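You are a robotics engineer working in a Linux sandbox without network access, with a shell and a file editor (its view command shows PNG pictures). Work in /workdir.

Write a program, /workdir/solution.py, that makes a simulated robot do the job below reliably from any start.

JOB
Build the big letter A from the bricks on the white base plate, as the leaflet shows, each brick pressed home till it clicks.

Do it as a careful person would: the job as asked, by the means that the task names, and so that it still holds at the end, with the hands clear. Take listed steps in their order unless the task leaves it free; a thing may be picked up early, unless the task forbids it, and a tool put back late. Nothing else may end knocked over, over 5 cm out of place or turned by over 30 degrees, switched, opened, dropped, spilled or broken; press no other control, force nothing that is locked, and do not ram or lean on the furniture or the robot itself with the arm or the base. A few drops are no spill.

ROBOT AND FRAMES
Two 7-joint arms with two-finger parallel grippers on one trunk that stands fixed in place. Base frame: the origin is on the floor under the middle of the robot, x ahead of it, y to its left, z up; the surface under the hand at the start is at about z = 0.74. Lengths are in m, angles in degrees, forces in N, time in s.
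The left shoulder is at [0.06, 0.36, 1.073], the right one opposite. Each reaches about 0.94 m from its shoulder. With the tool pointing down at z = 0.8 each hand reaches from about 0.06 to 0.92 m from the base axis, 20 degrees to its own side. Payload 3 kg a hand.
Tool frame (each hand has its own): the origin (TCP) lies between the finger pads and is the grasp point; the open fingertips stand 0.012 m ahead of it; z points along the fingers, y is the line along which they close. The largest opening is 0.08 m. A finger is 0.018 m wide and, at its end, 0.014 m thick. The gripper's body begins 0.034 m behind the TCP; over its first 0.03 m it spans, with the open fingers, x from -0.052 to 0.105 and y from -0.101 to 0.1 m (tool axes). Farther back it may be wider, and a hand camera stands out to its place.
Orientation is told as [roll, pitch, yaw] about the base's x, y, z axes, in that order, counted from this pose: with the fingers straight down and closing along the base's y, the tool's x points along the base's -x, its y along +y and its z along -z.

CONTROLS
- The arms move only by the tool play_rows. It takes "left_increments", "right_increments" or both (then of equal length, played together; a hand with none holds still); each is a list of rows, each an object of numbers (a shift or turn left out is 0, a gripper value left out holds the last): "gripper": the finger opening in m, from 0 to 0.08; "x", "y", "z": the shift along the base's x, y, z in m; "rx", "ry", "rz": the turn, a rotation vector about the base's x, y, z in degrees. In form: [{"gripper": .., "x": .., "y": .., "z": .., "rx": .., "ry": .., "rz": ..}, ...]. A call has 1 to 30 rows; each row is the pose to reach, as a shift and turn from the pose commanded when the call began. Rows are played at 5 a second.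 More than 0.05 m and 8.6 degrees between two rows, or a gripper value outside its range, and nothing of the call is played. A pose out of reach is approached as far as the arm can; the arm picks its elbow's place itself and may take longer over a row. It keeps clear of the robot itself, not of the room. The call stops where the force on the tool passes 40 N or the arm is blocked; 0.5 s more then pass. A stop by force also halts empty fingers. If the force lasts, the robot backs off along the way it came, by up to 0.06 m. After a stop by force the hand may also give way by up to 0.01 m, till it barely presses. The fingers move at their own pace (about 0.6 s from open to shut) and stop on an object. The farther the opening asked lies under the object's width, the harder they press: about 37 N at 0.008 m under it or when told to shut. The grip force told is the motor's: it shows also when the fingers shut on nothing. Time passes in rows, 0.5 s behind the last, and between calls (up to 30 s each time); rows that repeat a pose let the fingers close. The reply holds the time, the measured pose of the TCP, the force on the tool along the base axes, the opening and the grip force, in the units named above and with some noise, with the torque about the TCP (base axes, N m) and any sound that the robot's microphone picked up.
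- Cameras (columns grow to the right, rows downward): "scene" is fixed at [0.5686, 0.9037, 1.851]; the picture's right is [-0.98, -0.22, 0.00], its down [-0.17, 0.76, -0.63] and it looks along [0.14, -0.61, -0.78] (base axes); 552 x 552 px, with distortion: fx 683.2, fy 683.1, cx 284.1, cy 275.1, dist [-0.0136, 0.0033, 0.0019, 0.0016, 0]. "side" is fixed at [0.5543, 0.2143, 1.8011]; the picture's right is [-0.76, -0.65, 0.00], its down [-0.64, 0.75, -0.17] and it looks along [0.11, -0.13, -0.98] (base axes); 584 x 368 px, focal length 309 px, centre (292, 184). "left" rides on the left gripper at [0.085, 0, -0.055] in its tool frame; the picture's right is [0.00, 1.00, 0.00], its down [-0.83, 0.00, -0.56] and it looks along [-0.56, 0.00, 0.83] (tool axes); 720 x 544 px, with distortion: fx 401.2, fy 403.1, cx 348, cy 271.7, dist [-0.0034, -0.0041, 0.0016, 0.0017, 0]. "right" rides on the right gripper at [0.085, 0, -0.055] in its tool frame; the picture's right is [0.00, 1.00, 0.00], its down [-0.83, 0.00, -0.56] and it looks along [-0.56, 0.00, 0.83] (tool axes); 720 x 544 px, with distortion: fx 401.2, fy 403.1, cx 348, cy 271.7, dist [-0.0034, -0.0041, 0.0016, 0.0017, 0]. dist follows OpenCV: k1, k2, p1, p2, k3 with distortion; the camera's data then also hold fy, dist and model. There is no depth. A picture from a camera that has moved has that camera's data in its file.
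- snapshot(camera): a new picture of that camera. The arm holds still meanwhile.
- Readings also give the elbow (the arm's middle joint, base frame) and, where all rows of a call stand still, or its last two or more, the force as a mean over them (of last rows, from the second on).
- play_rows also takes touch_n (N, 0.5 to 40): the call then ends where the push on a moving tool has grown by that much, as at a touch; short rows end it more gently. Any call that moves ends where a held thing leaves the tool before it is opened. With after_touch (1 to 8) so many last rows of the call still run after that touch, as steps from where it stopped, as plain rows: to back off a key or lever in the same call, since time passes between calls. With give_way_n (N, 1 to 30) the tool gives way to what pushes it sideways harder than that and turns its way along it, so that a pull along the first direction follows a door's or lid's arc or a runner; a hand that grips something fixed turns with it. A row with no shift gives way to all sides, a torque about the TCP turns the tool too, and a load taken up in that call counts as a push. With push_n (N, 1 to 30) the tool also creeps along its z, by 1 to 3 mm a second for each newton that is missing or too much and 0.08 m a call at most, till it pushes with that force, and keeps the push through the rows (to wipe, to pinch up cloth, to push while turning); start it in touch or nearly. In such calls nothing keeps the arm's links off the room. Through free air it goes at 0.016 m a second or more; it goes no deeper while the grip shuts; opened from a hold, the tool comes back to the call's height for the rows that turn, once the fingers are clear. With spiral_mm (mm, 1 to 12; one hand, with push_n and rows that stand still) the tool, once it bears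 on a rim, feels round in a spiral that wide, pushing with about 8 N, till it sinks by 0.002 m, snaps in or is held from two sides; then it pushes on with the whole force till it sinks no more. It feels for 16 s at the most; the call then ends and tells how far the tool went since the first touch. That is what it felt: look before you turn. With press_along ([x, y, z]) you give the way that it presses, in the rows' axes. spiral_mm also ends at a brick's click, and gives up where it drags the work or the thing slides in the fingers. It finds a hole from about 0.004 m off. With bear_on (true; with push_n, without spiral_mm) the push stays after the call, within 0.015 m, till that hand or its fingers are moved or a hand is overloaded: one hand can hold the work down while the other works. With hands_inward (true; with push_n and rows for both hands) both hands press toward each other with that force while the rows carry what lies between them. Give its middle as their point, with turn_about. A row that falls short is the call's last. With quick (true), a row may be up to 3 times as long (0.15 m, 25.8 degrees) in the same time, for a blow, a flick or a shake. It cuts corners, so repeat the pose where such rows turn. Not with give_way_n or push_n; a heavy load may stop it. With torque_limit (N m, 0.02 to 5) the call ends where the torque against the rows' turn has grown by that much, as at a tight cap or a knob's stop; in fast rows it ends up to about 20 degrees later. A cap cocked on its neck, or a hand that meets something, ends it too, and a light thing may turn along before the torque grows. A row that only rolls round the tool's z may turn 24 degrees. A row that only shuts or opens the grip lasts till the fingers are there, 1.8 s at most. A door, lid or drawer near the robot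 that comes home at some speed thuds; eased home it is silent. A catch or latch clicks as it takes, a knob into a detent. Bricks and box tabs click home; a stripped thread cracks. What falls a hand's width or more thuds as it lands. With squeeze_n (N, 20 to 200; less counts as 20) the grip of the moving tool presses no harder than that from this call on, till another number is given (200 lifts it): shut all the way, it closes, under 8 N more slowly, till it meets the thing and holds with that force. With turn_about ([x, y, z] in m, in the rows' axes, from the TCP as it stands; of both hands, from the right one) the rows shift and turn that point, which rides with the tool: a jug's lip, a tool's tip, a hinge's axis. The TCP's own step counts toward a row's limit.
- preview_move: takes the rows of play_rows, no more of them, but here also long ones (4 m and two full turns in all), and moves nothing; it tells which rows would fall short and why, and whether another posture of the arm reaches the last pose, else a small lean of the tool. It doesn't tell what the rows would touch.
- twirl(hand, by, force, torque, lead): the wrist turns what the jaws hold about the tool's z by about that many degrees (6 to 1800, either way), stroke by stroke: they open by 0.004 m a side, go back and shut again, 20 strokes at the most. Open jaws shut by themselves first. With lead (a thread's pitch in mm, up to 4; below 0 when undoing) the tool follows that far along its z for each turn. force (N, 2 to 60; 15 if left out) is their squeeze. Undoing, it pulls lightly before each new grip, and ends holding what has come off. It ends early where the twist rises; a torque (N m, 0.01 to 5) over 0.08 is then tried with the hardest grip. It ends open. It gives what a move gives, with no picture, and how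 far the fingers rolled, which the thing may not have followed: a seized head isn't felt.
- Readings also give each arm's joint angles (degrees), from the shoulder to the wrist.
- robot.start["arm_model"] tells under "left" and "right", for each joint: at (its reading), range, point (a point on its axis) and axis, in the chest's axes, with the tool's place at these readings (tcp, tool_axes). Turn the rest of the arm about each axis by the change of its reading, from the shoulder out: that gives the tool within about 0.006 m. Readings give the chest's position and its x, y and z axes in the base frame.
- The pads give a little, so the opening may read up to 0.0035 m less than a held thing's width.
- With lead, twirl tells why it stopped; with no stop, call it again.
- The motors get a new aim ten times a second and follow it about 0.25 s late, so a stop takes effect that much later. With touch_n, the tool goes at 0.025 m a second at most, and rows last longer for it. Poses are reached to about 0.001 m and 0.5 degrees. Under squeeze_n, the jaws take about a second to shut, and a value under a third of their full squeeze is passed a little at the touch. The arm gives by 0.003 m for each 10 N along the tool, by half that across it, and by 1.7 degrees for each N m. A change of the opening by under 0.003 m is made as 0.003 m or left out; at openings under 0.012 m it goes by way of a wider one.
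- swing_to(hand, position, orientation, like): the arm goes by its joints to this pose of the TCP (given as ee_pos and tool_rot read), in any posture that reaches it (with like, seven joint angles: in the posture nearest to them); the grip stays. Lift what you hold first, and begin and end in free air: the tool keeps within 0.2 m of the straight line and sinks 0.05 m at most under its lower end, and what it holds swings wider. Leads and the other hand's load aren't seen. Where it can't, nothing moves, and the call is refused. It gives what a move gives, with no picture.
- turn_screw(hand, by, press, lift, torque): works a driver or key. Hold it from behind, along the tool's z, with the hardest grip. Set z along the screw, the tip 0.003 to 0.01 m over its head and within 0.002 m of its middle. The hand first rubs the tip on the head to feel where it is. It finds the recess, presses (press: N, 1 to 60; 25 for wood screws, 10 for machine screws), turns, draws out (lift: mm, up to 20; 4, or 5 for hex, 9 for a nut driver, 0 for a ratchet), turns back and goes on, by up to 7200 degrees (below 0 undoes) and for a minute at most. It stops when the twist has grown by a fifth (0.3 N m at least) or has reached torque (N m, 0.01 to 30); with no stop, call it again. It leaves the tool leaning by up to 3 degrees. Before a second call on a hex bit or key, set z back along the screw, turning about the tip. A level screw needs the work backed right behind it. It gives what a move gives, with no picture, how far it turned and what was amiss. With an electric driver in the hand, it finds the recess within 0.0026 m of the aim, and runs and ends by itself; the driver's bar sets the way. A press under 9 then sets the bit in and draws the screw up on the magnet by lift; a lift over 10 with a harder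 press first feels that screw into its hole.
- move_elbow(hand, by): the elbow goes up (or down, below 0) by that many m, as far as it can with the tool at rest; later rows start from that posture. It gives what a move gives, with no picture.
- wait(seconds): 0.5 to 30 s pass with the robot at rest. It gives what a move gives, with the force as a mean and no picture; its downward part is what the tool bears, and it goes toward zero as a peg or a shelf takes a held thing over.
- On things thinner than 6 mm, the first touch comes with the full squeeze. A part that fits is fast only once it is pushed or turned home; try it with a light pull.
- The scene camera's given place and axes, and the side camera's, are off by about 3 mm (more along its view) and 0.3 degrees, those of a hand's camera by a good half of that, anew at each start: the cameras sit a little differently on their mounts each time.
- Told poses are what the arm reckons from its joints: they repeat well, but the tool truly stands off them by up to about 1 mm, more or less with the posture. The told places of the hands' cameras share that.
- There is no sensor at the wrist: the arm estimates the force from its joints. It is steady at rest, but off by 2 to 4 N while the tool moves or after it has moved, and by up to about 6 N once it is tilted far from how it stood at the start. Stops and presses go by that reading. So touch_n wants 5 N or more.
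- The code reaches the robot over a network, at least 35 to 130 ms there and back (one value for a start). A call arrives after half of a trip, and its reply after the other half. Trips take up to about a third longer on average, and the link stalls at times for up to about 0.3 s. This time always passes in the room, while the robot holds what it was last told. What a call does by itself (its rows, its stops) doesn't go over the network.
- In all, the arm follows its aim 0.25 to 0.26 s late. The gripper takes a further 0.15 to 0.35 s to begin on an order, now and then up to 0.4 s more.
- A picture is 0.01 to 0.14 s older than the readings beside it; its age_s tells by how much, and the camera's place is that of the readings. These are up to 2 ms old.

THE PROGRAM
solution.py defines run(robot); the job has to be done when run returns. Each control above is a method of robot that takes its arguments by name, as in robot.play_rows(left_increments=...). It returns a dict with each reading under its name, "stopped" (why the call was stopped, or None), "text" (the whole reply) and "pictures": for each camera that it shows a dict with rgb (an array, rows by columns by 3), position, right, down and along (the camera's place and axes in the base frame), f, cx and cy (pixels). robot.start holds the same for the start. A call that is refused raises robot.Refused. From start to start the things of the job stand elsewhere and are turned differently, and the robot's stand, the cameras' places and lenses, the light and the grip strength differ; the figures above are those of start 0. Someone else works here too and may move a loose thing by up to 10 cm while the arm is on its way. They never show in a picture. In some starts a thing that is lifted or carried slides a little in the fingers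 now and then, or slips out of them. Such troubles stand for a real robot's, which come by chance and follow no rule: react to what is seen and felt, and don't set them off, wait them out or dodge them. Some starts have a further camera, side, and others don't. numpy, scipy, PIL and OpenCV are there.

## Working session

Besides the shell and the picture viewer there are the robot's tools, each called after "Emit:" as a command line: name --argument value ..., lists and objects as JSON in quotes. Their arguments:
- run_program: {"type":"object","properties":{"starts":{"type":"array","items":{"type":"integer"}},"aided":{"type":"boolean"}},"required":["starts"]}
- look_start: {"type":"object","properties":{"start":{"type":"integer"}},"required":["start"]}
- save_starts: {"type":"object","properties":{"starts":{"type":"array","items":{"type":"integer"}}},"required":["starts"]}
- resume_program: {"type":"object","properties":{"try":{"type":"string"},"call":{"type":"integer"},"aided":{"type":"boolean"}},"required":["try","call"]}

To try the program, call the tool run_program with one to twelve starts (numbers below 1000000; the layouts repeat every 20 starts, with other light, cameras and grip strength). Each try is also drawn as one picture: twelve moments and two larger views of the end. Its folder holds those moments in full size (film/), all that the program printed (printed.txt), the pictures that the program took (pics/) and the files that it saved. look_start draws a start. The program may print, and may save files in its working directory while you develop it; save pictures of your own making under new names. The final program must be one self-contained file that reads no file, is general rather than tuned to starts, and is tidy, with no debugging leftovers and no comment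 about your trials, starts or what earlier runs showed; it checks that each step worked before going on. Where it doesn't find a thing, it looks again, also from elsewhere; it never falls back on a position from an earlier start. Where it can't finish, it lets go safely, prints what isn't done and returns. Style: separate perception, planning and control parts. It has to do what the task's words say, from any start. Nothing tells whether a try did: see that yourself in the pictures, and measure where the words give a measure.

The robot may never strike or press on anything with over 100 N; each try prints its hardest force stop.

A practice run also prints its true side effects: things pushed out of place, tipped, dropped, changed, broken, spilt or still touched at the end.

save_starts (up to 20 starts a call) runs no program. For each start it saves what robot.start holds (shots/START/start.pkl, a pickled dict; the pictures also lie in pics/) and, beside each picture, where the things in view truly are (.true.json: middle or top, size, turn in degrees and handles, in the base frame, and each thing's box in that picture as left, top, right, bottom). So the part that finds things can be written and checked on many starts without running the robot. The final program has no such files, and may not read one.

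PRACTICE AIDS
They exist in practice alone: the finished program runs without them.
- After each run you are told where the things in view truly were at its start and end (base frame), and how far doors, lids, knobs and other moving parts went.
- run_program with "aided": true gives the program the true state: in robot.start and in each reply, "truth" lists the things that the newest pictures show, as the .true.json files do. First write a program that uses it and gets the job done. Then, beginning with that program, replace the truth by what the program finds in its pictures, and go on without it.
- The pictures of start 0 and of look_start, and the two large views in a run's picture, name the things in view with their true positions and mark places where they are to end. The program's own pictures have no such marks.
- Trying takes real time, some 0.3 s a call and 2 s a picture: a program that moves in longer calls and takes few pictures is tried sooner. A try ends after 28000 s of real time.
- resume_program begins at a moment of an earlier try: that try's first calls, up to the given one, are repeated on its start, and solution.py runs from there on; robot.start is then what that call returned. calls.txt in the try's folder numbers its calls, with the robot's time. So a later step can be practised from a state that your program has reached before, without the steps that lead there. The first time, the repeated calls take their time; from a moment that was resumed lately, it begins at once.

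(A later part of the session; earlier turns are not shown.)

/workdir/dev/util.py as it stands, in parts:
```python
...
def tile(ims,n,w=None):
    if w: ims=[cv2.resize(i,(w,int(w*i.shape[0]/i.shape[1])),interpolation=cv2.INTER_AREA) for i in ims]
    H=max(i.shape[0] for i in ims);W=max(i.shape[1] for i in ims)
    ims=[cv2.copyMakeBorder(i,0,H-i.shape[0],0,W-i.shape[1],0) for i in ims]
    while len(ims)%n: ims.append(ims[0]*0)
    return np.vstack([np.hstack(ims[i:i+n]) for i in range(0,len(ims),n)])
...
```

```bash
cd /workdir; cat dev/src/40_plan.py
```

```text
# ============================================================ planning

ARM_LENGTH = 0.708                      # from shoulder to wrist, with the elbow still a little bent
WRIST_BEHIND, WRIST_ASIDE = 0.207, 0.088
MOST_ROLL, MOST_TILT = 150, 56          # of the tool: from its last joint's middle, and from straight down
GRIP_HEIGHT = 0.0175                    # of the TCP over an upright brick's underside

Grasp = namedtuple("Grasp", "hold width cost")      # hold: the tool's pose in the brick's frame
Plan = namedtuple("Plan", "cost arm brick grasp opening goal final")    # final: the goal is in the letter


class Solids:
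    """A set of boxes, packed for telling distances."""

    def __init__(self, boxes):
        self.middles = np.array([apply(T, (low + high) / 2) for T, low, high in boxes]).reshape(-1, 3)
        self.halves = np.array([(high - low) / 2 for _, low, high in boxes]).reshape(-1, 3)
        self.axes = np.array([T[:3, :3].T for T, _, _ in boxes]).reshape(-1, 3, 3)
        self.corners = np.array([corners_of(box) for box in boxes]).reshape(-1, 3)
        self.radii = np.linalg.norm(self.halves, axis=1)

    def gaps(self, others, T=np.eye(4), most=0.03):
        """How far each box, moved by T, is from the others (by separating axes); below 0 where they overlap."""
        between = others.middles - apply(T, self.middles)[:, None]
        i, j = np.nonzero(np.linalg.norm(between, axis=-1) - self.radii[:, None] - others.radii < most)
        own, theirs = self.axes[i] @ T[:3, :3].T, others.axes[j]
        crossed = np.cross(own[:, :, None], theirs[:, None]).reshape(-1, 9, 3)
        axes = np.concatenate([own, theirs, unit(crossed + 1e-9 * Z)], 1)
        extents = sum(np.sum(np.abs(axes @ sides.transpose(0, 2, 1)) * halves[:, None], -1)
                      for sides, halves in ((own, self.halves[i]), (theirs, others.halves[j])))
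        gaps = np.full(len(self.radii), most)
        np.minimum.at(gaps, i, (np.abs(np.sum(axes * between[i, j][:, None], -1)) - extents).max(1))
        return gaps


def gap(box, others):
    return Solids([box]).gaps(Solids(others))[0]


@functools.cache
def hand(opening):
    return Solids(hand_boxes(np.eye(4), opening))


def strain(arm, tools):
    """A cost for each of an array of tool poses: 0 where the arm is at ease, infinite where it can't get there."""
    z = tools[:, :3, 2]
    back = arm.shoulder - (tools[:, :3, 3] - WRIST_BEHIND * z)
    aside = unit(back - np.sum(back * z, 1, keepdims=True) * z)
    stretch = np.linalg.norm(back - WRIST_ASIDE * aside, axis=1)
    roll = np.degrees(np.arctan2(np.sum(aside * tools[:, :3, 1], 1), np.sum(aside * tools[:, :3, 0], 1)))
    roll = np.abs(wrap(roll - arm.middle_roll))
    tilt = np.degrees(np.arccos(np.clip(-z[:, 2], -1, 1)))
    cost = np.maximum(stretch - 0.675, 0) / 0.01 + np.maximum(roll - 100, 0) / 30 + tilt / 12
    return np.where((stretch < ARM_LENGTH) & (roll < MOST_ROLL) & (tilt < MOST_TILT), cost, np.inf)


@functools.cache
def grasps_of(shape, for_building):
    """The ways to hold a brick between two opposite faces. For building it is held high, from above,
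    and near its middle."""
    a, b, _ = shape.high
    middle = -0.005 * shape.sloped
    along = [middle] if shape.sloped else [0, -0.006, 0.006, -0.012, 0.012]
    across, heights = [0, -0.005, 0.005], [GRIP_HEIGHT]
    angles = [0, -10, 10, -20, 20, -28, 28]
    if not for_building:
        along += [-0.010, 0.002] if shape.sloped else [0.008 - a, a - 0.008]
        heights, angles = [GRIP_HEIGHT, 0.0115, 0.0055], [base + step for base in range(0, 360, 90)
                                                           for step in (0, -18, 18, -36, 36, 45)]
    faces = [(np.eye(3), 2 * b, grid(along, [0], heights))]
    if shape is SHORT or (shape.sloped and not for_building):
        faces.append((turn(Z, 90), 2 * a, grid([0], across, [0.004] if shape.sloped else heights)))
    if not for_building:
        thickness = BRICK_H + STUD_H
        faces.append((turn(X, 90), thickness, grid([-0.008] if shape.sloped else along, across, [thickness / 2])))
    grasps = []
    for rank, (axes, width, points) in enumerate(faces):
        for point, angle, half in itertools.product(points, angles, SHORT.turns):
            hold = pose(point, axes @ turn(Y, angle) @ DOWN) @ half
            if for_building:    # the fingertips stay as high as straight ones, over the studs below
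                hold = shifted(hold, (GRIP_HEIGHT - FINGERTIP - apply(hold, hand(width).corners[:16])[:, 2].min()) * Z)
            off_middle = min(np.hypot(point[0] - middle, point[1]), 0.02)
            if hand(width).gaps(Solids([shape.box(np.eye(4))]), hold)[4:].min() > 0.003:
                grasps.append(Grasp(hold, width, 1.5 * rank + off_middle / 0.008))
    return grasps


def opening_for(tool, width, obstacles, extras):
    """The widest of the openings (so much more than the width) at which the hand is clear, or None."""
    def clear(opening):
        gaps = hand(opening).gaps(obstacles, tool, 0.005)
        return gaps[:2].min() > 0.0005 and gaps[2:].min() > 0.003

    return next((width + extra for extra in extras if clear(width + extra)), None) if clear(width) else None


def grasp_costs(arms, brick, grasps):
    """For each arm and grasp, the cost of holding a brick as it lies; infinite if the hand would meet the floor."""
    tools = brick.pose @ np.array([grasp.hold for grasp in grasps])
    lowest = (tools[:, 2, :3] @ hand(0.05).corners.T).min(1) + tools[:, 2, 3]
    return np.where(lowest > min(brick.foot, TABLE_Z + 0.006) + 0.001, [strain(arm, tools) for arm in arms], np.inf)


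def transfers(arms, brick, goals, obstacles, final, limit=400):
    """The plans that take a brick to one of the goal poses in one grasp, the best first."""
    grasps = grasps_of(brick.shape, final)
    picks = brick.pose @ np.array([grasp.hold for grasp in grasps])
    effort = [np.linalg.norm((picks - arm.pose)[:, :3] * (0.3, 0.3, 0.3, 5), axis=(1, 2)) for arm in arms]
    taking = grasp_costs(arms, brick, grasps) + effort + [grasp.cost for grasp in grasps]
    totals = taking + np.array([grasp_costs(arms, Brick(brick.kind, goal), grasps) for goal in goals])
    openings, waiting = {}, []
    for flat in np.argsort(totals, axis=None)[:np.isfinite(totals).sum()]:
        g, a, i = np.unravel_index(flat, totals.shape)
        while waiting and waiting[0].cost <= totals[g, a, i]:
            yield waiting.pop(0)
        if i not in openings:
            openings[i] = opening_for(picks[i], grasps[i].width, obstacles, (0.024, 0.016, 0.010, 0.006))
        limit -= bool(openings[i])
        if limit < 0:
            break
        if openings[i] and opening_for(goals[g] @ grasps[i].hold, grasps[i].width, obstacles, [0.012]):
            tight = max(0.016 - (openings[i] - grasps[i].width), 0) / 0.003
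            plan = Plan(totals[g, a, i] + tight, arms[a], brick, grasps[i], openings[i], goals[g], final)
            bisect.insort(waiting, plan, key=lambda one: one.cost)
    yield from waiting


def free_places(floors, obstacles, brick, base):
    """Groups of poses in which a brick can lie on that face on a tray's floor, the roomiest spots first."""
    spots, speck = [], Solids([Box(np.eye(4), np.zeros(3), np.zeros(3))])
    for outline, height in floors:
        for point in raster(outline.min_bound, outline.max_bound, 0.015, height).reshape(-1, 3):
            if np.max(outline.equations @ np.r_[point[:2], 1]) < -0.008:
                room = speck.gaps(obstacles, pose(point + 0.01 * Z), 0.07)[0]
                spots.append((room - 0.05 * np.linalg.norm(point - brick.middle), point, outline))
    taken, body = [], Solids([brick.shape.box(np.eye(4))])
    for _, point, outline in sorted(spots, key=lambda spot: -spot[0]):
        if all(np.linalg.norm(point - other) > 0.028 for other in taken):
            poses = [brick.shape.resting(turn(Z, yaw) @ swing(base, -Z), point) for yaw in range(0, 360, 20)]
            poses = [T for T in poses if body.gaps(obstacles, T)[0] > 0.008 and np.max(
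                apply(T, body.corners)[:, :2] @ outline.equations[:, :2].T + outline.equations[:, 2]) < 0.008]
            if poses:
                taken.append(point)
                yield poses


class Planner:
    """Finds what to do next for one place in the letter."""

    def __init__(self, arms, scene, slot):
        self.arms, self.scene, self.kind, self.goal = arms, scene, slot.kind, slot.carried(scene.plate)

    def building(self, brick, obstacles):
        return transfers(self.arms, brick, [self.goal.pose @ half for half in brick.shape.turns], obstacles, True)

    def laying(self, brick, base, obstacles, onward=None):
        """The plans that lay a brick on that face at a free spot from which `onward` has a plan."""
        for poses in free_places(self.scene.floors, obstacles, brick, base):
            if any(transfers(self.arms, brick, poses, obstacles, False)):
                poses = [T for T in poses if onward is None or any(onward(Brick(brick.kind, T), obstacles))]
                if poses:
                    yield from itertools.islice(transfers(self.arms, brick, poses, obstacles, False), 2)

    def righting(self, brick, obstacles):
        return self.laying(brick, -Z, obstacles, self.building)

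    def plans(self):
        """The most direct ways first: build a brick in; lay it upright where it can be built in from;
        turn it part of the way; move a neighbour out of its way."""
        scene = self.scene
        on_plate = [brick for brick in scene.loose if gap(brick.box, [PLATE.box(scene.plate)]) < 0.01]
        bricks = [brick for brick in scene.loose if brick.kind == self.kind]
        bricks = {brick: Solids(scene.obstacles(brick)) for brick in [b for b in bricks if b in on_plate] or bricks}
        yield from heapq.merge(*(self.building(*entry) for entry in bricks.items()
                                 if gap(self.goal.box, [other.box for other in on_plate if other is not entry[0]]) > 0),
                               key=lambda plan: plan.cost)
        for brick, obstacles in bricks.items():
            yield from self.righting(brick, obstacles)
        for brick, obstacles in bricks.items():
            for base in (Y, -Y, -X, X) if tilt_of(brick.pose) > 30 else ():
                yield from self.laying(brick, base, obstacles, lambda *laid: self.laying(laid[0], -Z, laid[1]))
        near = [other for other in scene.loose if other not in bricks
                and (other in on_plate or gap(other.box, [brick.box for brick in bricks]) < 0.025)]
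        for brick in near + list(bricks):
            base = min([-Z, Z, Y, -Y, X, -X], key=lambda face: brick.pose[2, :3] @ face)
            yield from self.laying(brick, base, Solids(scene.obstacles(brick)))


def glide(arm, start, goal, step=0.045):
    """Tool poses on the straight way from one to another, turning the way that the arm's last joint allows."""
    def yaw_of(T):
        easy = heading(T[:3, 3] - arm.shoulder) + arm.middle_roll
        return easy + wrap(heading((swing(T[:3, 2], -Z) @ T[:3, :3] @ DOWN)[:, 0]) - easy)

    first, last = yaw_of(start), yaw_of(goal)
    lean = np.degrees(np.arccos(np.clip(start[:3, 2] @ goal[:3, 2], -1, 1)))
    count = int(max(distance(start, goal) / step, np.hypot(1.3 * lean, 1.2 * (last - first)) / 8.0)) + 1
    return [pose((1 - f) * start[:3, 3] + f * goal[:3, 3],
                 swing(-Z, unit((1 - f) * start[:3, 2] + f * goal[:3, 2])) @ turn(Z, first + f * (last - first)) @ DOWN)
            for f in np.arange(1, count + 1) / count]


def route(arm, start, goal, obstacles, held=None):
    """Waypoints from one tool pose to another: up, across with the hand and its load clear of all, and down."""
    points = np.vstack([hand(WIDE_OPEN).corners] + ([held.hull] if held else []))
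    corners = np.vstack([np.linspace(*corners_of(box)[ends], 8) for box in obstacles for ends in ([1, 7], [3, 5])]
                        + [np.empty((0, 3))])
    height = 0.0
    for T in [start] + glide(arm, start, goal, 0.02):
        placed = apply(T, points)
        below = placed[:, 2] - T[2, 3]
        radii = np.linalg.norm(placed[:, :2] - T[:2, 3], axis=1)
        near = np.linalg.norm(corners[:, None, :2] - T[:2, 3], axis=-1) < radii + 0.03
        height = max(height, TABLE_Z + 0.03 - below.min(), np.max((corners[:, 2:] - below)[near], initial=0))
    height += 0.012
    up, over = (shifted(T, max(height - T[2, 3], 0) * Z) for T in (start, goal))
    return [T for T, end in ((up, start), (over, goal)) if distance(T, end) > 0.002] + [goal]


def viewpoint(x, y, z=1.08, lean=20):
    return pose((x, y, z), turn(Y, lean) @ DOWN)
```

```bash
cd /workdir; cat dev/src/50_arm.py dev/src/60_job.py dev/src/90_debug.py
```

```text
# ============================================================ control

class Setback(Exception):
    """A step didn't work; the job looks again and makes a new plan."""


class Arm:
    """One arm with its gripper and camera."""

    def __init__(self, robot, side):
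        self.robot, self.side = robot, side
        self.outward = 1 if side == "left" else -1
        model = robot.start["arm_model"][side]
        self.shoulder = np.add(robot.start["chest position"], np.array(model["point"][0]) @ robot.start["chest axes"])
        self.middle_roll = np.mean(model["range"][-1])
        self.mount = self.white = None
        self.held = None        # the brick in the fingers, in the tool's frame
        self.read(robot.start)

    def read(self, reply):
        rotation = Rotation.from_euler("xyz", reply[f"{self.side}_tool_rot"], degrees=True).as_matrix()
        self.pose = pose(reply[f"{self.side}_ee_pos"], rotation @ DOWN)
        self.opening = reply[f"{self.side}_grip_width"]
        self.force = np.array(reply[f"{self.side}_wrist_force"])
        self.stopped = reply.get("stopped")
        self.clicked = "click" in str(reply.get("heard"))

    def rows(self, poses, opening=None):
        changes = (np.r_[T[:3, 3] - self.pose[:3, 3], rotvec(T[:3, :3] @ self.pose[:3, :3].T)] for T in poses)
        grip = {} if opening is None else {"gripper": float(opening)}
        return {f"{self.side}_increments": [dict(zip(("x", "y", "z", "rx", "ry", "rz"), change.tolist()), **grip)
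                                            for change in changes]}

    def play(self, poses, opening=None, **options):
        """Play one call's rows, and notice if the held brick has left the fingers."""
        self.read(self.robot.play_rows(**self.rows(poses, opening), **options))
        if self.held and self.opening < 0.012:
            raise Setback(f"the {self.held.name} slipped out of the fingers")

    def move(self, *waypoints, opening=None):
        """Go through free air, lingering for a row at each corner."""
        poses = []
        for start, goal in zip((self.pose,) + waypoints, waypoints):
            poses += poses[-1:] + glide(self, start, goal)
        while poses:
            count = len(poses) if len(poses) <= 30 else min(30, len(poses) - 4)
            self.play(poses[:count], opening)
            if self.stopped or distance(self.pose, poses[count - 1]) > 0.02:
                raise Setback(f"the {self.side} arm was held up: {self.stopped}")
            poses = poses[count:]
            if poses:
                poses = glide(self, self.pose, poses[0]) + poses[1:]

    def can_move(self, *waypoints):
        poses = [T for start, goal in zip((self.pose,) + waypoints, waypoints) for T in glide(self, start, goal)]
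        picked = np.unique(np.linspace(0, len(poses) - 1, 30).round().astype(int))
        return f"{self.side} hand would fall short" not in self.robot.preview_move(**self.rows([poses[i] for i in picked]))

    def settle(self, goal):
        """Go to a pose and take out what the arm stands off it."""
        self.move(goal)
        for _ in range(4):
            if np.linalg.norm((self.pose - goal)[:2, 3]) < 0.00025 and angle_between(self.pose, goal) < 0.35:
                break
            self.move(goal)

    def feel_down(self, goal, force, step):
        """Go slowly to a pose, but stop at a touch."""
        self.play(glide(self, self.pose, goal, max(step, distance(self.pose, goal) / 28)), touch_n=force)

    def grip(self, opening):
        self.play([self.pose], opening)

    def release(self, opening):
        self.held = None
        self.grip(opening)

    def look(self):
        """A new picture of the hand's camera; the first one with open fingers also calibrates it."""
        picture = self.robot.snapshot(camera=self.side)["pictures"][self.side]
        if self.white is None:
            self.white = white_of(View(picture))
        if self.mount is None and self.opening > WIDE_OPEN - 0.0002:
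            self.mount = mount_of(View(picture))
        view = View(picture, CAMERA_MOUNT if self.mount is None else self.mount, self.white)
        return view.without(Box(T, low - 0.0015, high + 0.0015) for T, low, high in finger_boxes(view.tool, self.opening))


# ============================================================ the job

LOOKOUTS = [(0.50, 0.27), (0.62, 0.20), (0.44, 0.40), (0.50, 0.0), (0.66, 0.38), (0.38, 0.14), (0.70, 0.04)]
LOOK_HEIGHT, HOVER_HEIGHT = 0.08, 0.04
ATTEMPTS = 12           # picks for one place in the letter
PRESSES = 4             # tries to seat a brick from one grasp


class Builder:
    def __init__(self, robot):
        self.robot = robot
        self.arms = [Arm(robot, "left"), Arm(robot, "right")]
        self.scene = Scene()

    # ---- getting about

    def travel(self, arm, goal, opening=None):
        """Bring a hand somewhere over the table, with the other one out of the way."""
        other = self.arms[arm is self.arms[0]]
        if other.outward * other.pose[1, 3] < 0.34 or other.pose[2, 3] < 0.95:
            self.park(other)
        arm.move(*route(arm, arm.pose, goal, self.scene.obstacles(), arm.held), opening=opening)

    def park(self, arm):
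        level = swing(arm.pose[:3, 2], -Z) @ arm.pose[:3, :3]
        goal = pose((0.42, 0.44 * arm.outward, 1.03), level)
        if np.isinf(strain(arm, goal[None])[0]):
            goal = pose(goal[:3, 3], DOWN)
        arm.move(*route(arm, shifted(arm.pose, np.zeros(3)), goal, self.scene.obstacles(), arm.held))

    def survey(self, enough, near=None):
        """Look at the table from one place after another till enough is known; says whether it is."""
        places = [(arm, viewpoint(x, arm.outward * y)) for x, y in LOOKOUTS for arm in self.arms]
        if near is not None:
            arm = self.arms[int(near[1] < 0)]
            places = [(arm, viewpoint(np.clip(near[0] + dx, 0.35, 0.7), near[1] + dy, 1.04, 10))
                      for dx, dy in ((-0.06, 0), (0.02, 0.08), (0.02, -0.08))] + places
        for arm, place in places:
            if enough():
                break
            self.travel(arm, place, WIDE_OPEN)
            view = arm.look()
            self.scene.see_build(view, anywhere=True)
            self.scene.see_bricks(view)
        return enough()

    # ---- taking a brick

    def choose(self, slot, preview=True):
        """The best plan for a place in the letter that the arm can truly follow."""
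        for plan in itertools.islice(Planner(self.arms, self.scene, slot).plans(), 25):
            pick, leave = plan.brick.pose @ plan.grasp.hold, plan.goal @ plan.grasp.hold
            held = Brick(plan.brick.kind, inverse(plan.grasp.hold))
            obstacles = self.scene.obstacles(plan.brick)
            way = route(plan.arm, plan.arm.pose, pick, obstacles) + route(plan.arm, pick, leave, obstacles, held)
            if plan.arm.can_move(*way):
                return plan
        return None

    def approach(self, slot):
        """Bring the open hand just over a brick, looking on the way; returns the plan for it as last seen."""
        scene, stage, aim = self.scene, 0, None
        for _ in range(8):
            plan = self.choose(slot)
            if plan is None:
                raise Setback(f"no way was found to take a {slot.name}")
            arm, pick = plan.arm, plan.brick.pose @ plan.grasp.hold
            as_aimed = (stage and plan.brick in scene.fresh and arm is aim[0] and angle_between(pick, aim[1]) < 30
                        and distance(pick, aim[1]) < (0.03 if stage == 1 else 0.015))
            stage, aim = stage + 1 if as_aimed else 1, (arm, pick)
            if stage == 3:
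                return plan
            if stage == 1:
                self.travel(arm, pick @ pose((0.02, 0, -LOOK_HEIGHT)), WIDE_OPEN)
            else:
                arm.move(shifted(pick, 0.032 * Z), opening=max(plan.opening, 0.06))
            scene.see_bricks(arm.look())
            if scene.surplus(plan.brick.kind) < 0:
                self.survey(lambda: scene.surplus(plan.brick.kind) == 0, plan.brick.middle)
                stage = 0
        raise Setback(f"no {slot.name} could be seen well enough")

    def pick(self, plan):
        arm, brick = plan.arm, plan.brick
        tool = brick.pose @ plan.grasp.hold
        arm.move(shifted(tool, 0.028 * Z), opening=plan.opening)
        if abs(arm.opening - plan.opening) > 0.002:
            arm.grip(plan.opening)
        arm.feel_down(tool, 8, 0.005)
        if arm.pose[2, 3] - tool[2, 3] > 0.003:
            raise Setback(f"the fingers met something over the {brick.name}")
        arm.grip(0.0)
        if abs(arm.opening + 0.001 - plan.grasp.width) > 0.003:
            arm.release(plan.opening)
            raise Setback(f"the fingers didn't close on the {brick.name} as planned")
        self.scene.loose.remove(brick)
        held = brick.carried(inverse(arm.pose))
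        arm.held = held.carried(pose(-held.middle[1] * Y))

    def measure_held(self, arm, view):
        """Update the held brick's pose from a picture; returns by how far it had slid."""
        held = fit_held(view, arm.held)
        if held is None:
            raise Setback(f"the {arm.held.name} can't be made out in the fingers")
        slid = np.linalg.norm(held.hull - arm.held.hull, axis=1).max()
        arm.held = held
        return slid

    # ---- leaving a brick

    def lay_down(self, arm, goal):
        """Set the held brick down at a pose and let it go."""
        self.travel(arm, shifted(goal @ inverse(arm.held.pose), 0.03 * Z))
        self.measure_held(arm, arm.look())
        tool = goal @ inverse(arm.held.pose)
        arm.move(shifted(tool, 0.01 * Z))
        arm.feel_down(shifted(tool, -0.004 * Z), 5, 0.002)
        laid = arm.held.carried(arm.pose)
        arm.release(arm.opening + 0.013)
        self.scene.loose.append(laid)
        arm.move(shifted(arm.pose, 0.04 * Z))

    def seat_pose(self, arm, slot):
        """The tool's pose at which the held brick sits in its place."""
        goal = slot.carried(self.scene.plate).pose
        tools = np.array([goal @ half @ inverse(arm.held.pose) for half in slot.shape.turns])
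        return min(tools, key=lambda tool: angle_between(tool, arm.aim))

    def hover(self, arm, slot):
        """Hold the brick over its place and measure both in one picture."""
        seat = self.seat_pose(arm, slot)
        aside = 0.045 * seat[:3, 1] * np.sign(seat[:3, 1] @ (arm.shoulder - seat[:3, 3])) * (slot.shape.high[0] > 0.03)
        self.travel(arm, shifted(seat, HOVER_HEIGHT * Z + aside))
        view = arm.look()
        self.measure_held(arm, view)
        if not self.scene.see_build(view.without([arm.held.carried(view.tool).box])):
            raise Setback("the plate isn't where it was")

    def press(self, arm, seat, force):
        """Set the brick on the studs, press, and ease off again; says whether it went home."""
        arm.feel_down(shifted(seat, -0.001 * Z), 6, 0.001)
        note("touch", arm, seat)
        start, depth = arm.pose, arm.pose[2, 3] - seat[2, 3] + force * 0.0003
        clicked = arm.clicked
        down = [shifted(start, -d * Z) for d in np.linspace(0, depth, 6)[1:]]
        arm.play(down + down[-1:] * 2)
        note("pressed", arm, seat)
        clicked |= arm.clicked
        arm.play([shifted(arm.pose, f * force * 0.0003 * Z) for f in (0.5, 1)])
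        note("eased", arm, seat)
        return clicked and arm.pose[2, 3] - seat[2, 3] < 0.0015

    def build_in(self, arm, slot):
        for attempt in range(PRESSES):
            self.hover(arm, slot)
            seat = self.seat_pose(arm, slot)
            spare = 0.0015 * unit(slot.carried(self.scene.plate).pose[:3, 0]) * slot.shape.sloped
            arm.move(shifted(seat, 0.028 * Z + spare), shifted(seat, 0.008 * Z + spare))
            slid = self.measure_held(arm, arm.look())
            if slid > 0.0006:
                seat = self.seat_pose(arm, slot)
            arm.settle(shifted(seat, 0.006 * Z))
            note(f"ready slid {slid*1000:.1f}", arm, seat)
            if self.press(arm, seat, 26 + 5 * min(attempt, 2)):
                arm.release(arm.opening + 0.013)
                note("released", arm, seat)
                self.scene.built.append(slot)
                arm.move(shifted(arm.pose, 0.05 * Z))
                before = self.scene.plate
                seen = self.scene.see_build(arm.look())
                note(f"after {seen} {np.round((self.scene.plate - before)[:3, 3] * 1000, 1)}", arm, seat)
                return
        raise Setback(f"the {slot.name} didn't click home")

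    # ---- the whole

    def recover(self):
        for arm in self.arms:
            if arm.held and arm.opening < 0.012:
                kind, place = arm.held.kind, arm.pose[:3, 3]
                arm.held = None
                self.scene.tumbled.add(kind)
                self.survey(lambda: self.scene.surplus(kind) == 0, place)
            elif arm.held:
                self.lay_down(arm, arm.origin)

    def add(self, slot):
        """Get a brick into its place in the letter; says whether that worked."""
        for _ in range(ATTEMPTS):
            try:
                self.recover()
                plan = self.approach(slot)
                note(f"{slot.name}: {plan.arm.side} final {plan.final} cost {plan.cost:.1f} open {plan.opening:.3f} hold "
                     f"{np.round(plan.grasp.hold[:3, 3] * 1000)} {np.round(rotvec(plan.grasp.hold[:3, :3] @ DOWN))}")
                plan.arm.aim, plan.arm.origin = plan.goal @ plan.grasp.hold, plan.brick.pose
                self.pick(plan)
                if plan.final:
                    self.build_in(plan.arm, slot)
                    return True
                self.lay_down(plan.arm, plan.goal)
            except Setback as setback:
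                print(f"setback: {setback}")
        return False

    def build(self):
        scene = self.scene
        self.survey(lambda: scene.plate is not None and not scene.missing())
        scene.note_floors()
        for slot in LETTER:
            if not self.add(slot):
                break
        for arm in self.arms:
            self.park(arm)


def run(robot):
    Builder(robot).build()


def note(text, arm=None, seat=None):
    if arm is None:
        return print(text)
    print("    %-18s" % text, np.round((arm.pose - seat)[:3, 3] * 1000, 1), np.round(rotvec(arm.pose[:3, :3] @ seat[:3, :3].T), 1),
          arm.force, "CLICK" * arm.clicked, "stop" * bool(arm.stopped))
```

```bash
cd /workdir; ls; ls dev; ls runs; cat dev/util.py dev/data.py; ls runs/008_start10/pics | head -20; cat shots/10/pics/000_scene.true.json | head -c 2500
```

```text
dev
pics
runs
shots
solution.py
start0
a.png
aided1.py
b.png
build.sh
cam.py
data.py
explib.py
l11.png
l13.png
l16.png
l18.png
l2.png
l21.png
l23.png
l25.png
l4.png
l7.png
l9.png
lib.py
scenes.png
src
src_old
summ.py
t1.py
t10.py
t11.py
t12.py
t2.py
t3.py
t4.py
t5.py
t6.py
t7.py
t8.py
t9.py
util.py
002_start10
003_start10
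004_start10
005_start15
006_start20
006_start21
006_start22
006_start23
006_start24
006_start25
006_start26
006_start27
006_start28
006_start29
007_start15
008_start10
import sys,json,pickle,glob,os
sys.path.insert(0,'/workdir/dev')
from lib import *
np.set_printoptions(precision=2,suppress=True,linewidth=200)
def loadpic(path):
    p=json.load(open(path.replace('.png','.json'))); p['rgb']=cv2.imread(path)[:,:,::-1].copy(); return p
def shape_of(name):
    return PLATE if 'plate' in name else SLOPE if 'sloped' in name else SHORT if 'three' in name else MIDDLE if 'six' in name else LONG
def truth_pose(t):
    return flat_pose(t['centre'][0],t['centre'][1],t['foot_top_z'][0],t['yaw'])
def draw(view,fits,f=2,crop=None):
    im=cv2.resize(np.clip(view.rgb[:,:,::-1],0,255).astype(np.uint8),None,fx=f,fy=f,interpolation=cv2.INTER_CUBIC)
    for fit in fits:
        uv=(view.project(apply(fit.pose,fit.edges.points))+0.5)*f-0.5
        for p,h in zip(uv,fit.hit): cv2.circle(im,tuple(np.round(p*16).astype(int)),16,(0,255,0) if h else (255,0,255),-1,cv2.LINE_AA,4)
    if crop: im=im[crop[1]*f:crop[3]*f,crop[0]*f:crop[2]*f]
    return im
def show(T): return np.r_[T[:3,3]*1000,Rotation.from_matrix(T[:3,:3]).as_euler('xyz',degrees=True)]
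def tile(ims,n,w=None):
    if w: ims=[cv2.resize(i,(w,int(w*i.shape[0]/i.shape[1])),interpolation=cv2.INTER_AREA) for i in ims]
    H=max(i.shape[0] for i in ims);W=max(i.shape[1] for i in ims)
    ims=[cv2.copyMakeBorder(i,0,H-i.shape[0],0,W-i.shape[1],0) for i in ims]
    while len(ims)%n: ims.append(ims[0]*0)
    return np.vstack([np.hstack(ims[i:i+n]) for i in range(0,len(ims),n)])
def kind_of(name): return Kind(name.split()[0],shape_of(name))
def mkview(pic,w=0.08,cal=None):
    if cal is None:
        v=View(pic); o=mount_of(v); cal=(o if o is not None else CAMERA_MOUNT,white_of(v))
    v=View(pic,*cal); v.blockers=[Box(T,l-.002,h+.002) for T,l,h in finger_boxes(v.tool,w)]
    return v
def drawb(view,bricks,f=1):
    im=cv2.resize(np.clip(view.rgb[:,:,::-1],0,255).astype(np.uint8),None,fx=f,fy=f,interpolation=cv2.INTER_CUBIC)
    for b in bricks:
        e=Assembly(b.shape).edges(view,b.pose)
        for p in (view.project(apply(b.pose,e.points))+0.5)*f-0.5: cv2.circle(im,tuple(np.round(p*16).astype(int)),12,(0,255,0),-1,cv2.LINE_AA,4)
    return im
from util import *
def all_truth(ts):
    d={}
    for t in ts: d[(t['name'],tuple(t['centre']))]=t
    return list(d.values())
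def samples(tags=('survey','plate','look','start')):
    for f in sorted(glob.glob('/workdir/runs/006_start*/log.pkl')):
        for e in pickle.load(open(f,'rb')):
            if e['tag'].split()[0] in tags: yield f[18:25]+' '+e['tag'][:6]+' '+e['hand'],e['pic'],e['truth']
    if 'start' in tags:
      for s in range(20):
        st=pickle.load(open(f'/workdir/shots/{s}/start.pkl','rb'))
        for h in('left','right'):
            yield f'shot{s} {h}',st['pictures'][h],json.load(open(f'/workdir/shots/{s}/pics/000_{h}.true.json'))['things']
000_left.json
000_left.png
000_right.json
000_right.png
000_scene.json
000_scene.png
000_side.json
000_side.png
003_left.json
003_left.png
007_right.json
007_right.png
011_left.json
011_left.png
015_right.json
015_right.png
020_left.json
020_left.png
023_left.json
023_left.png
{"time_s": 0.0, "things": [{"name": "white base plate", "centre": [0.536, 0.05, 0.745], "size": [0.224, 0.096, 0.011], "yaw": 156.0, "tilt": 0, "foot_top_z": [0.74, 0.751], "box": [251, 216, 364, 313]}, {"name": "blue two-by-three brick", "centre": [0.553, -0.242, 0.757], "size": [0.048, 0.032, 0.023], "yaw": 1.0, "tilt": 0, "foot_top_z": [0.745, 0.768], "box": [359, 157, 387, 180]}, {"name": "blue two-by-three brick", "centre": [0.46, -0.179, 0.757], "size": [0.048, 0.032, 0.023], "yaw": -86.0, "tilt": 0, "foot_top_z": [0.745, 0.768], "box": [387, 189, 412, 215]}, {"name": "orange two-by-three brick", "centre": [0.524, -0.357, 0.757], "size": [0.048, 0.032, 0.023], "yaw": -23.0, "tilt": 0, "foot_top_z": [0.745, 0.768], "box": [397, 132, 424, 156]}, {"name": "orange two-by-three brick", "centre": [0.461, 0.429, 0.757], "size": [0.048, 0.032, 0.023], "yaw": -98.0, "tilt": 0, "foot_top_z": [0.745, 0.768], "box": [198, 411, 237, 451]}, {"name": "red two-by-three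 brick", "centre": [0.455, -0.261, 0.757], "size": [0.048, 0.032, 0.023], "yaw": -94.0, "tilt": 0, "foot_top_z": [0.745, 0.768], "box": [407, 167, 433, 192]}, {"name": "red two-by-three brick", "centre": [0.544, -0.184, 0.757], "size": [0.048, 0.032, 0.023], "yaw": -87.0, "tilt": 0, "foot_top_z": [0.745, 0.768], "box": [351, 173, 376, 198]}, {"name": "green two-by-three brick", "centre": [0.531, 0.259, 0.757], "size": [0.048, 0.032, 0.023], "yaw": -89.0, "tilt": 0, "foot_top_z": [0.745, 0.768], "box": [227, 318, 259, 352]}, {"name": "green two-by-three brick", "centre": [0.454, 0.348, 0.757], "size": [0.048, 0.032, 0.023], "yaw": -90.0, "tilt": 0, "foot_top_z": [0.745, 0.768], "box": [235, 375, 268, 412]}, {"name": "yellow two-by-ten brick", "centre": [0.624, 0.366, 0.757], "size": [0.16, 0.032, 0.023], "yaw": -95.0, "tilt": 0, "foot_top_z": [0.745, 0.768], "box": [115, 315, 199, 395]}, {"name": "blue two-by-three brick", "centre": [0.565, 0.338, 0.757], "size": [0.048, 0.032, 0.023], "yaw": -136.0, "tilt": 0, "foot_top_z": [0.745, 0.768], "box": [182, 345, 215, 371]}, {"name": "blue two-by-three brick", "centre": [0.545, 0.423, 0.757], "size": [0.048, 0.032, 0.023], "yaw": -92.0, "tilt": 0, "foot_top_z": [0.745, 0.768], "box": [157, 383, 194, 421]}, {"name": "orange two-by-three brick", "centre": [0.618, -0.352, 0.757], "size": [0.048, 0.032, 0.023], "yaw": -99.0, "tilt": 0, "foot_top_z": [0.745, 0.768], "box": [357, 120, 383, 142]}, {"name": "orange two-by-three brick", "centre": [0.451, -0.343, 0.75
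```

View /workdir/start0/pics/000_scene.png

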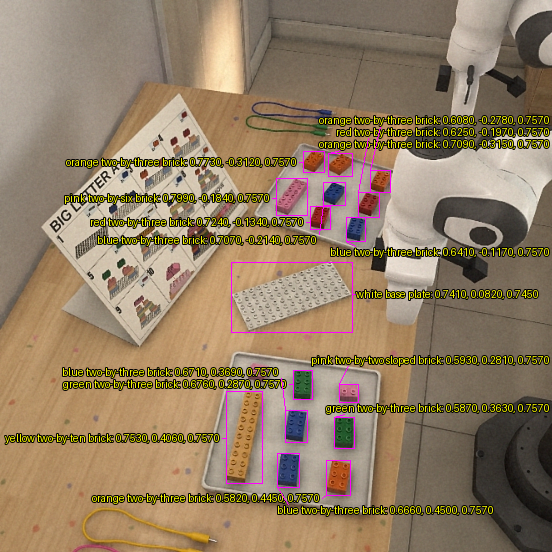

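```bash
cd /workdir/dev; cat t12.py; cat ../runs/008_start10/printed.txt | head -50; python -c "
from util import *
ims=[cv2.imread('/workdir/runs/008_start10/pics/%s.png'%n) for n in ('003_left','007_right','011_left','015_right')]
cv2.imwrite('a.png',tile(ims,2))"
```

```text
from data import *
ims=[]
for name,pic,truth in samples(('survey',)):
    v=mkview(pic); sg=1 if 'left' in name else -1
    B=np.array([t['centre'][:2] for t in truth if 'brick' in t['name'] and sg*t['centre'][1]>0.08]); c=(B.min(0)+B.max(0))/2
    P=raster(c-.2,c+.2,.001,0.754); im=sample(v.rgb,v.project(P))
    pale=(sample(v.saturation,v.project(P))<0.12)|(sample(v.coloured.astype(np.float32),v.project(P))>.1)
    m=cv2.morphologyEx(pale.astype(np.uint8),cv2.MORPH_CLOSE,np.ones((7,7),np.uint8)); m=cv2.morphologyEx(m,cv2.MORPH_OPEN,np.ones((15,15),np.uint8))
    n,l=cv2.connectedComponents(m); r=cv2.minAreaRect(np.argwhere(l==l[200,200])[:,::-1].astype(np.float32)); print(name,np.round(r[1]),round(r[2]))
    ims.append(im[:,:,::-1].astype(np.uint8))
cv2.imwrite('a.png',tile(ims[2:10],4))
blue 2x3 brick: left final True cost 0.2 open 0.056 hold [ 0.  0. 18.] [  -0.   -0. -180.]
    ready slid 0.1     [-0.2 -0.   5.5] [0.2 0.1 0.3] [ 1.1 -1.6 -0.5]  
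    touch              [-0.1 -0.2  3.3] [-0.2 -0.2  0.3] [ 0.8 -0.6 -0.8]  stop
    pressed            [ 1.1 -0.8  0.2] [-0.3 -0.1  0.3] [-2.8  1.1 15.6] CLICK 
    eased              [0.3 0.1 0.4] [-0.3 -0.1  0.3] [ 0.9 -0.8  0.6]  
    released           [0.3 0.1 0.4] [-0.3 -0.1  0.3] [ 1.3 -0.9 -1.1]  
    after True [ 0.1 -0.3  0.1] [ 0.   0.1 50.1] [-0.3 -0.1  0.3] [ 1.3 -1.1 -0.6]  
blue 2x3 brick: left final True cost 0.2 open 0.056 hold [ 0.  0. 18.] [  -0.   -0. -180.]
    ready slid 0.1     [ 0.8 -0.2  6. ] [-0.3  0.3  0.4] [ 1.5 -0.5 -0.5]  
    touch              [ 0.4 -0.5  3.6] [-0.1 -0.1 -0.1] [ 1.8 -0.3 -0.7]  stop
    pressed            [ 0.8 -1.   0.2] [-0.   0.1 -0.1] [-3.6  2.  19.2] CLICK 
    eased              [ 0.2 -0.   0.5] [0.2 0.  0. ] [ 1.8 -0.6 -0.1]  
    released           [ 0.1 -0.1  0.5] [0.2 0.  0. ] [ 1.6 -0.5 -0.7]  
    after True [-0.1 -0.4  0.2] [ 0.1 -0.2 49.7] [0.1 0.  0. ] [ 1.4 -0.9 -1.2]  
orange 2x3 brick: right final True cost 0.2 open 0.056 hold [ 0.  0. 18.] [  -0.   -0. -180.]
setback: the fingers met something over the orange 2x3 brick
orange 2x3 brick: right final True cost 0.2 open 0.056 hold [ 0.  0. 18.] [  -0.   -0. -180.]
setback: the fingers met something over the orange 2x3 brick
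orange 2x3 brick: right final True cost 0.2 open 0.056 hold [ 0.  0. 18.] [  -0.   -0. -180.]
setback: the fingers met something over the orange 2x3 brick
orange 2x3 brick: right final True cost 0.2 open 0.056 hold [ 0.  0. 18.] [  -0.   -0. -180.]
setback: the fingers met something over the orange 2x3 brick
orange 2x3 brick: right final True cost 0.2 open 0.056 hold [ 0.  0. 18.] [  -0.   -0. -180.]
setback: the fingers met something over the orange 2x3 brick
orange 2x3 brick: right final True cost 0.2 open 0.056 hold [ 0.  0. 18.] [  -0.   -0. -180.]
setback: the fingers met something over the orange 2x3 brick
orange 2x3 brick: right final True cost 0.2 open 0.056 hold [ 0.  0. 18.] [  -0.   -0. -180.]
setback: the fingers met something over the orange 2x3 brick
orange 2x3 brick: right final True cost 0.2 open 0.056 hold [ 0.  0. 18.] [  -0.   -0. -180.]
setback: the fingers met something over the orange 2x3 brick
orange 2x3 brick: right final True cost 0.2 open 0.056 hold [ 0.  0. 18.] [  -0.   -0. -180.]
setback: the fingers met something over the orange 2x3 brick
orange 2x3 brick: right final True cost 0.2 open 0.056 hold [ 0.  0. 18.] [  -0.   -0. -180.]
setback: the fingers met something over the orange 2x3 brick
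orange 2x3 brick: right final True cost 0.2 open 0.056 hold [ 0.  0. 18.] [  -0.   -0. -180.]
setback: the fingers met something over the orange 2x3 brick
orange 2x3 brick: right final True cost 0.2 open 0.056 hold [ 0.  0. 18.] [  -0.   -0. -180.]
setback: the fingers met something over the orange 2x3 brick
```

View /workdir/dev/a.png

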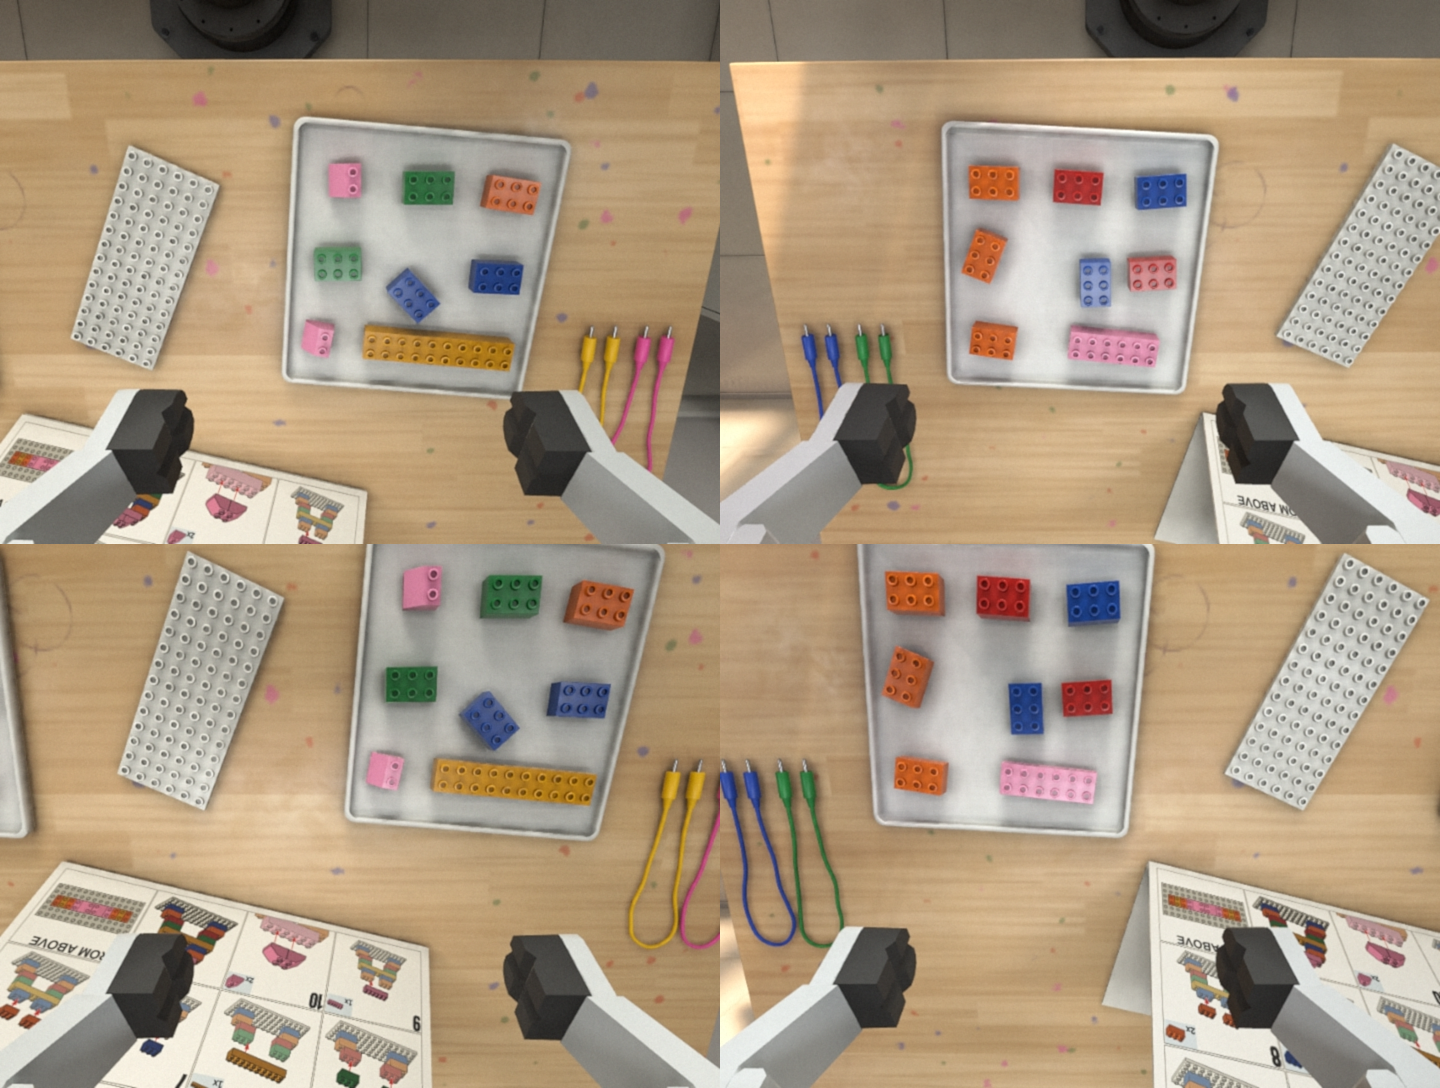

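```bash
cd /workdir; sed -n 35,60p runs/008_start10/calls.txt | cut -c1-260; ls runs/008_start10/pics | sed -n 30,60p
```

```text
35 47.8 s preview_move
36 50.4 s play_rows
37 50.5 s snapshot
38 50.8 s preview_move
39 52.3 s play_rows
40 52.5 s snapshot
41 52.7 s preview_move
42 54.0 s play_rows
43 55.9 s play_rows
44 57.8 s play_rows
45 60.8 s play_rows
46 60.9 s snapshot
47 62.3 s play_rows
48 62.4 s snapshot
49 63.3 s play_rows
50 64.1 s play_rows
51 65.0 s play_rows
52 65.8 s play_rows
53 66.6 s play_rows
54 68.6 s play_rows
55 70.7 s play_rows
56 71.7 s play_rows
57 72.7 s play_rows
58 73.7 s play_rows
59 73.8 s snapshot
60 74.2 s preview_move
048_left.png
055_left.json
055_left.png
058_left.json
058_left.png
071_left.json
071_left.png
076_right.json
076_right.png
079_right.json
079_right.png
086_right.json
086_right.png
090_right.json
090_right.png
097_right.json
097_right.png
100_right.json
100_right.png
107_right.json
107_right.png
111_right.json
111_right.png
117_right.json
117_right.png
121_right.json
121_right.png
128_right.json
128_right.png
131_right.json
131_right.png
```

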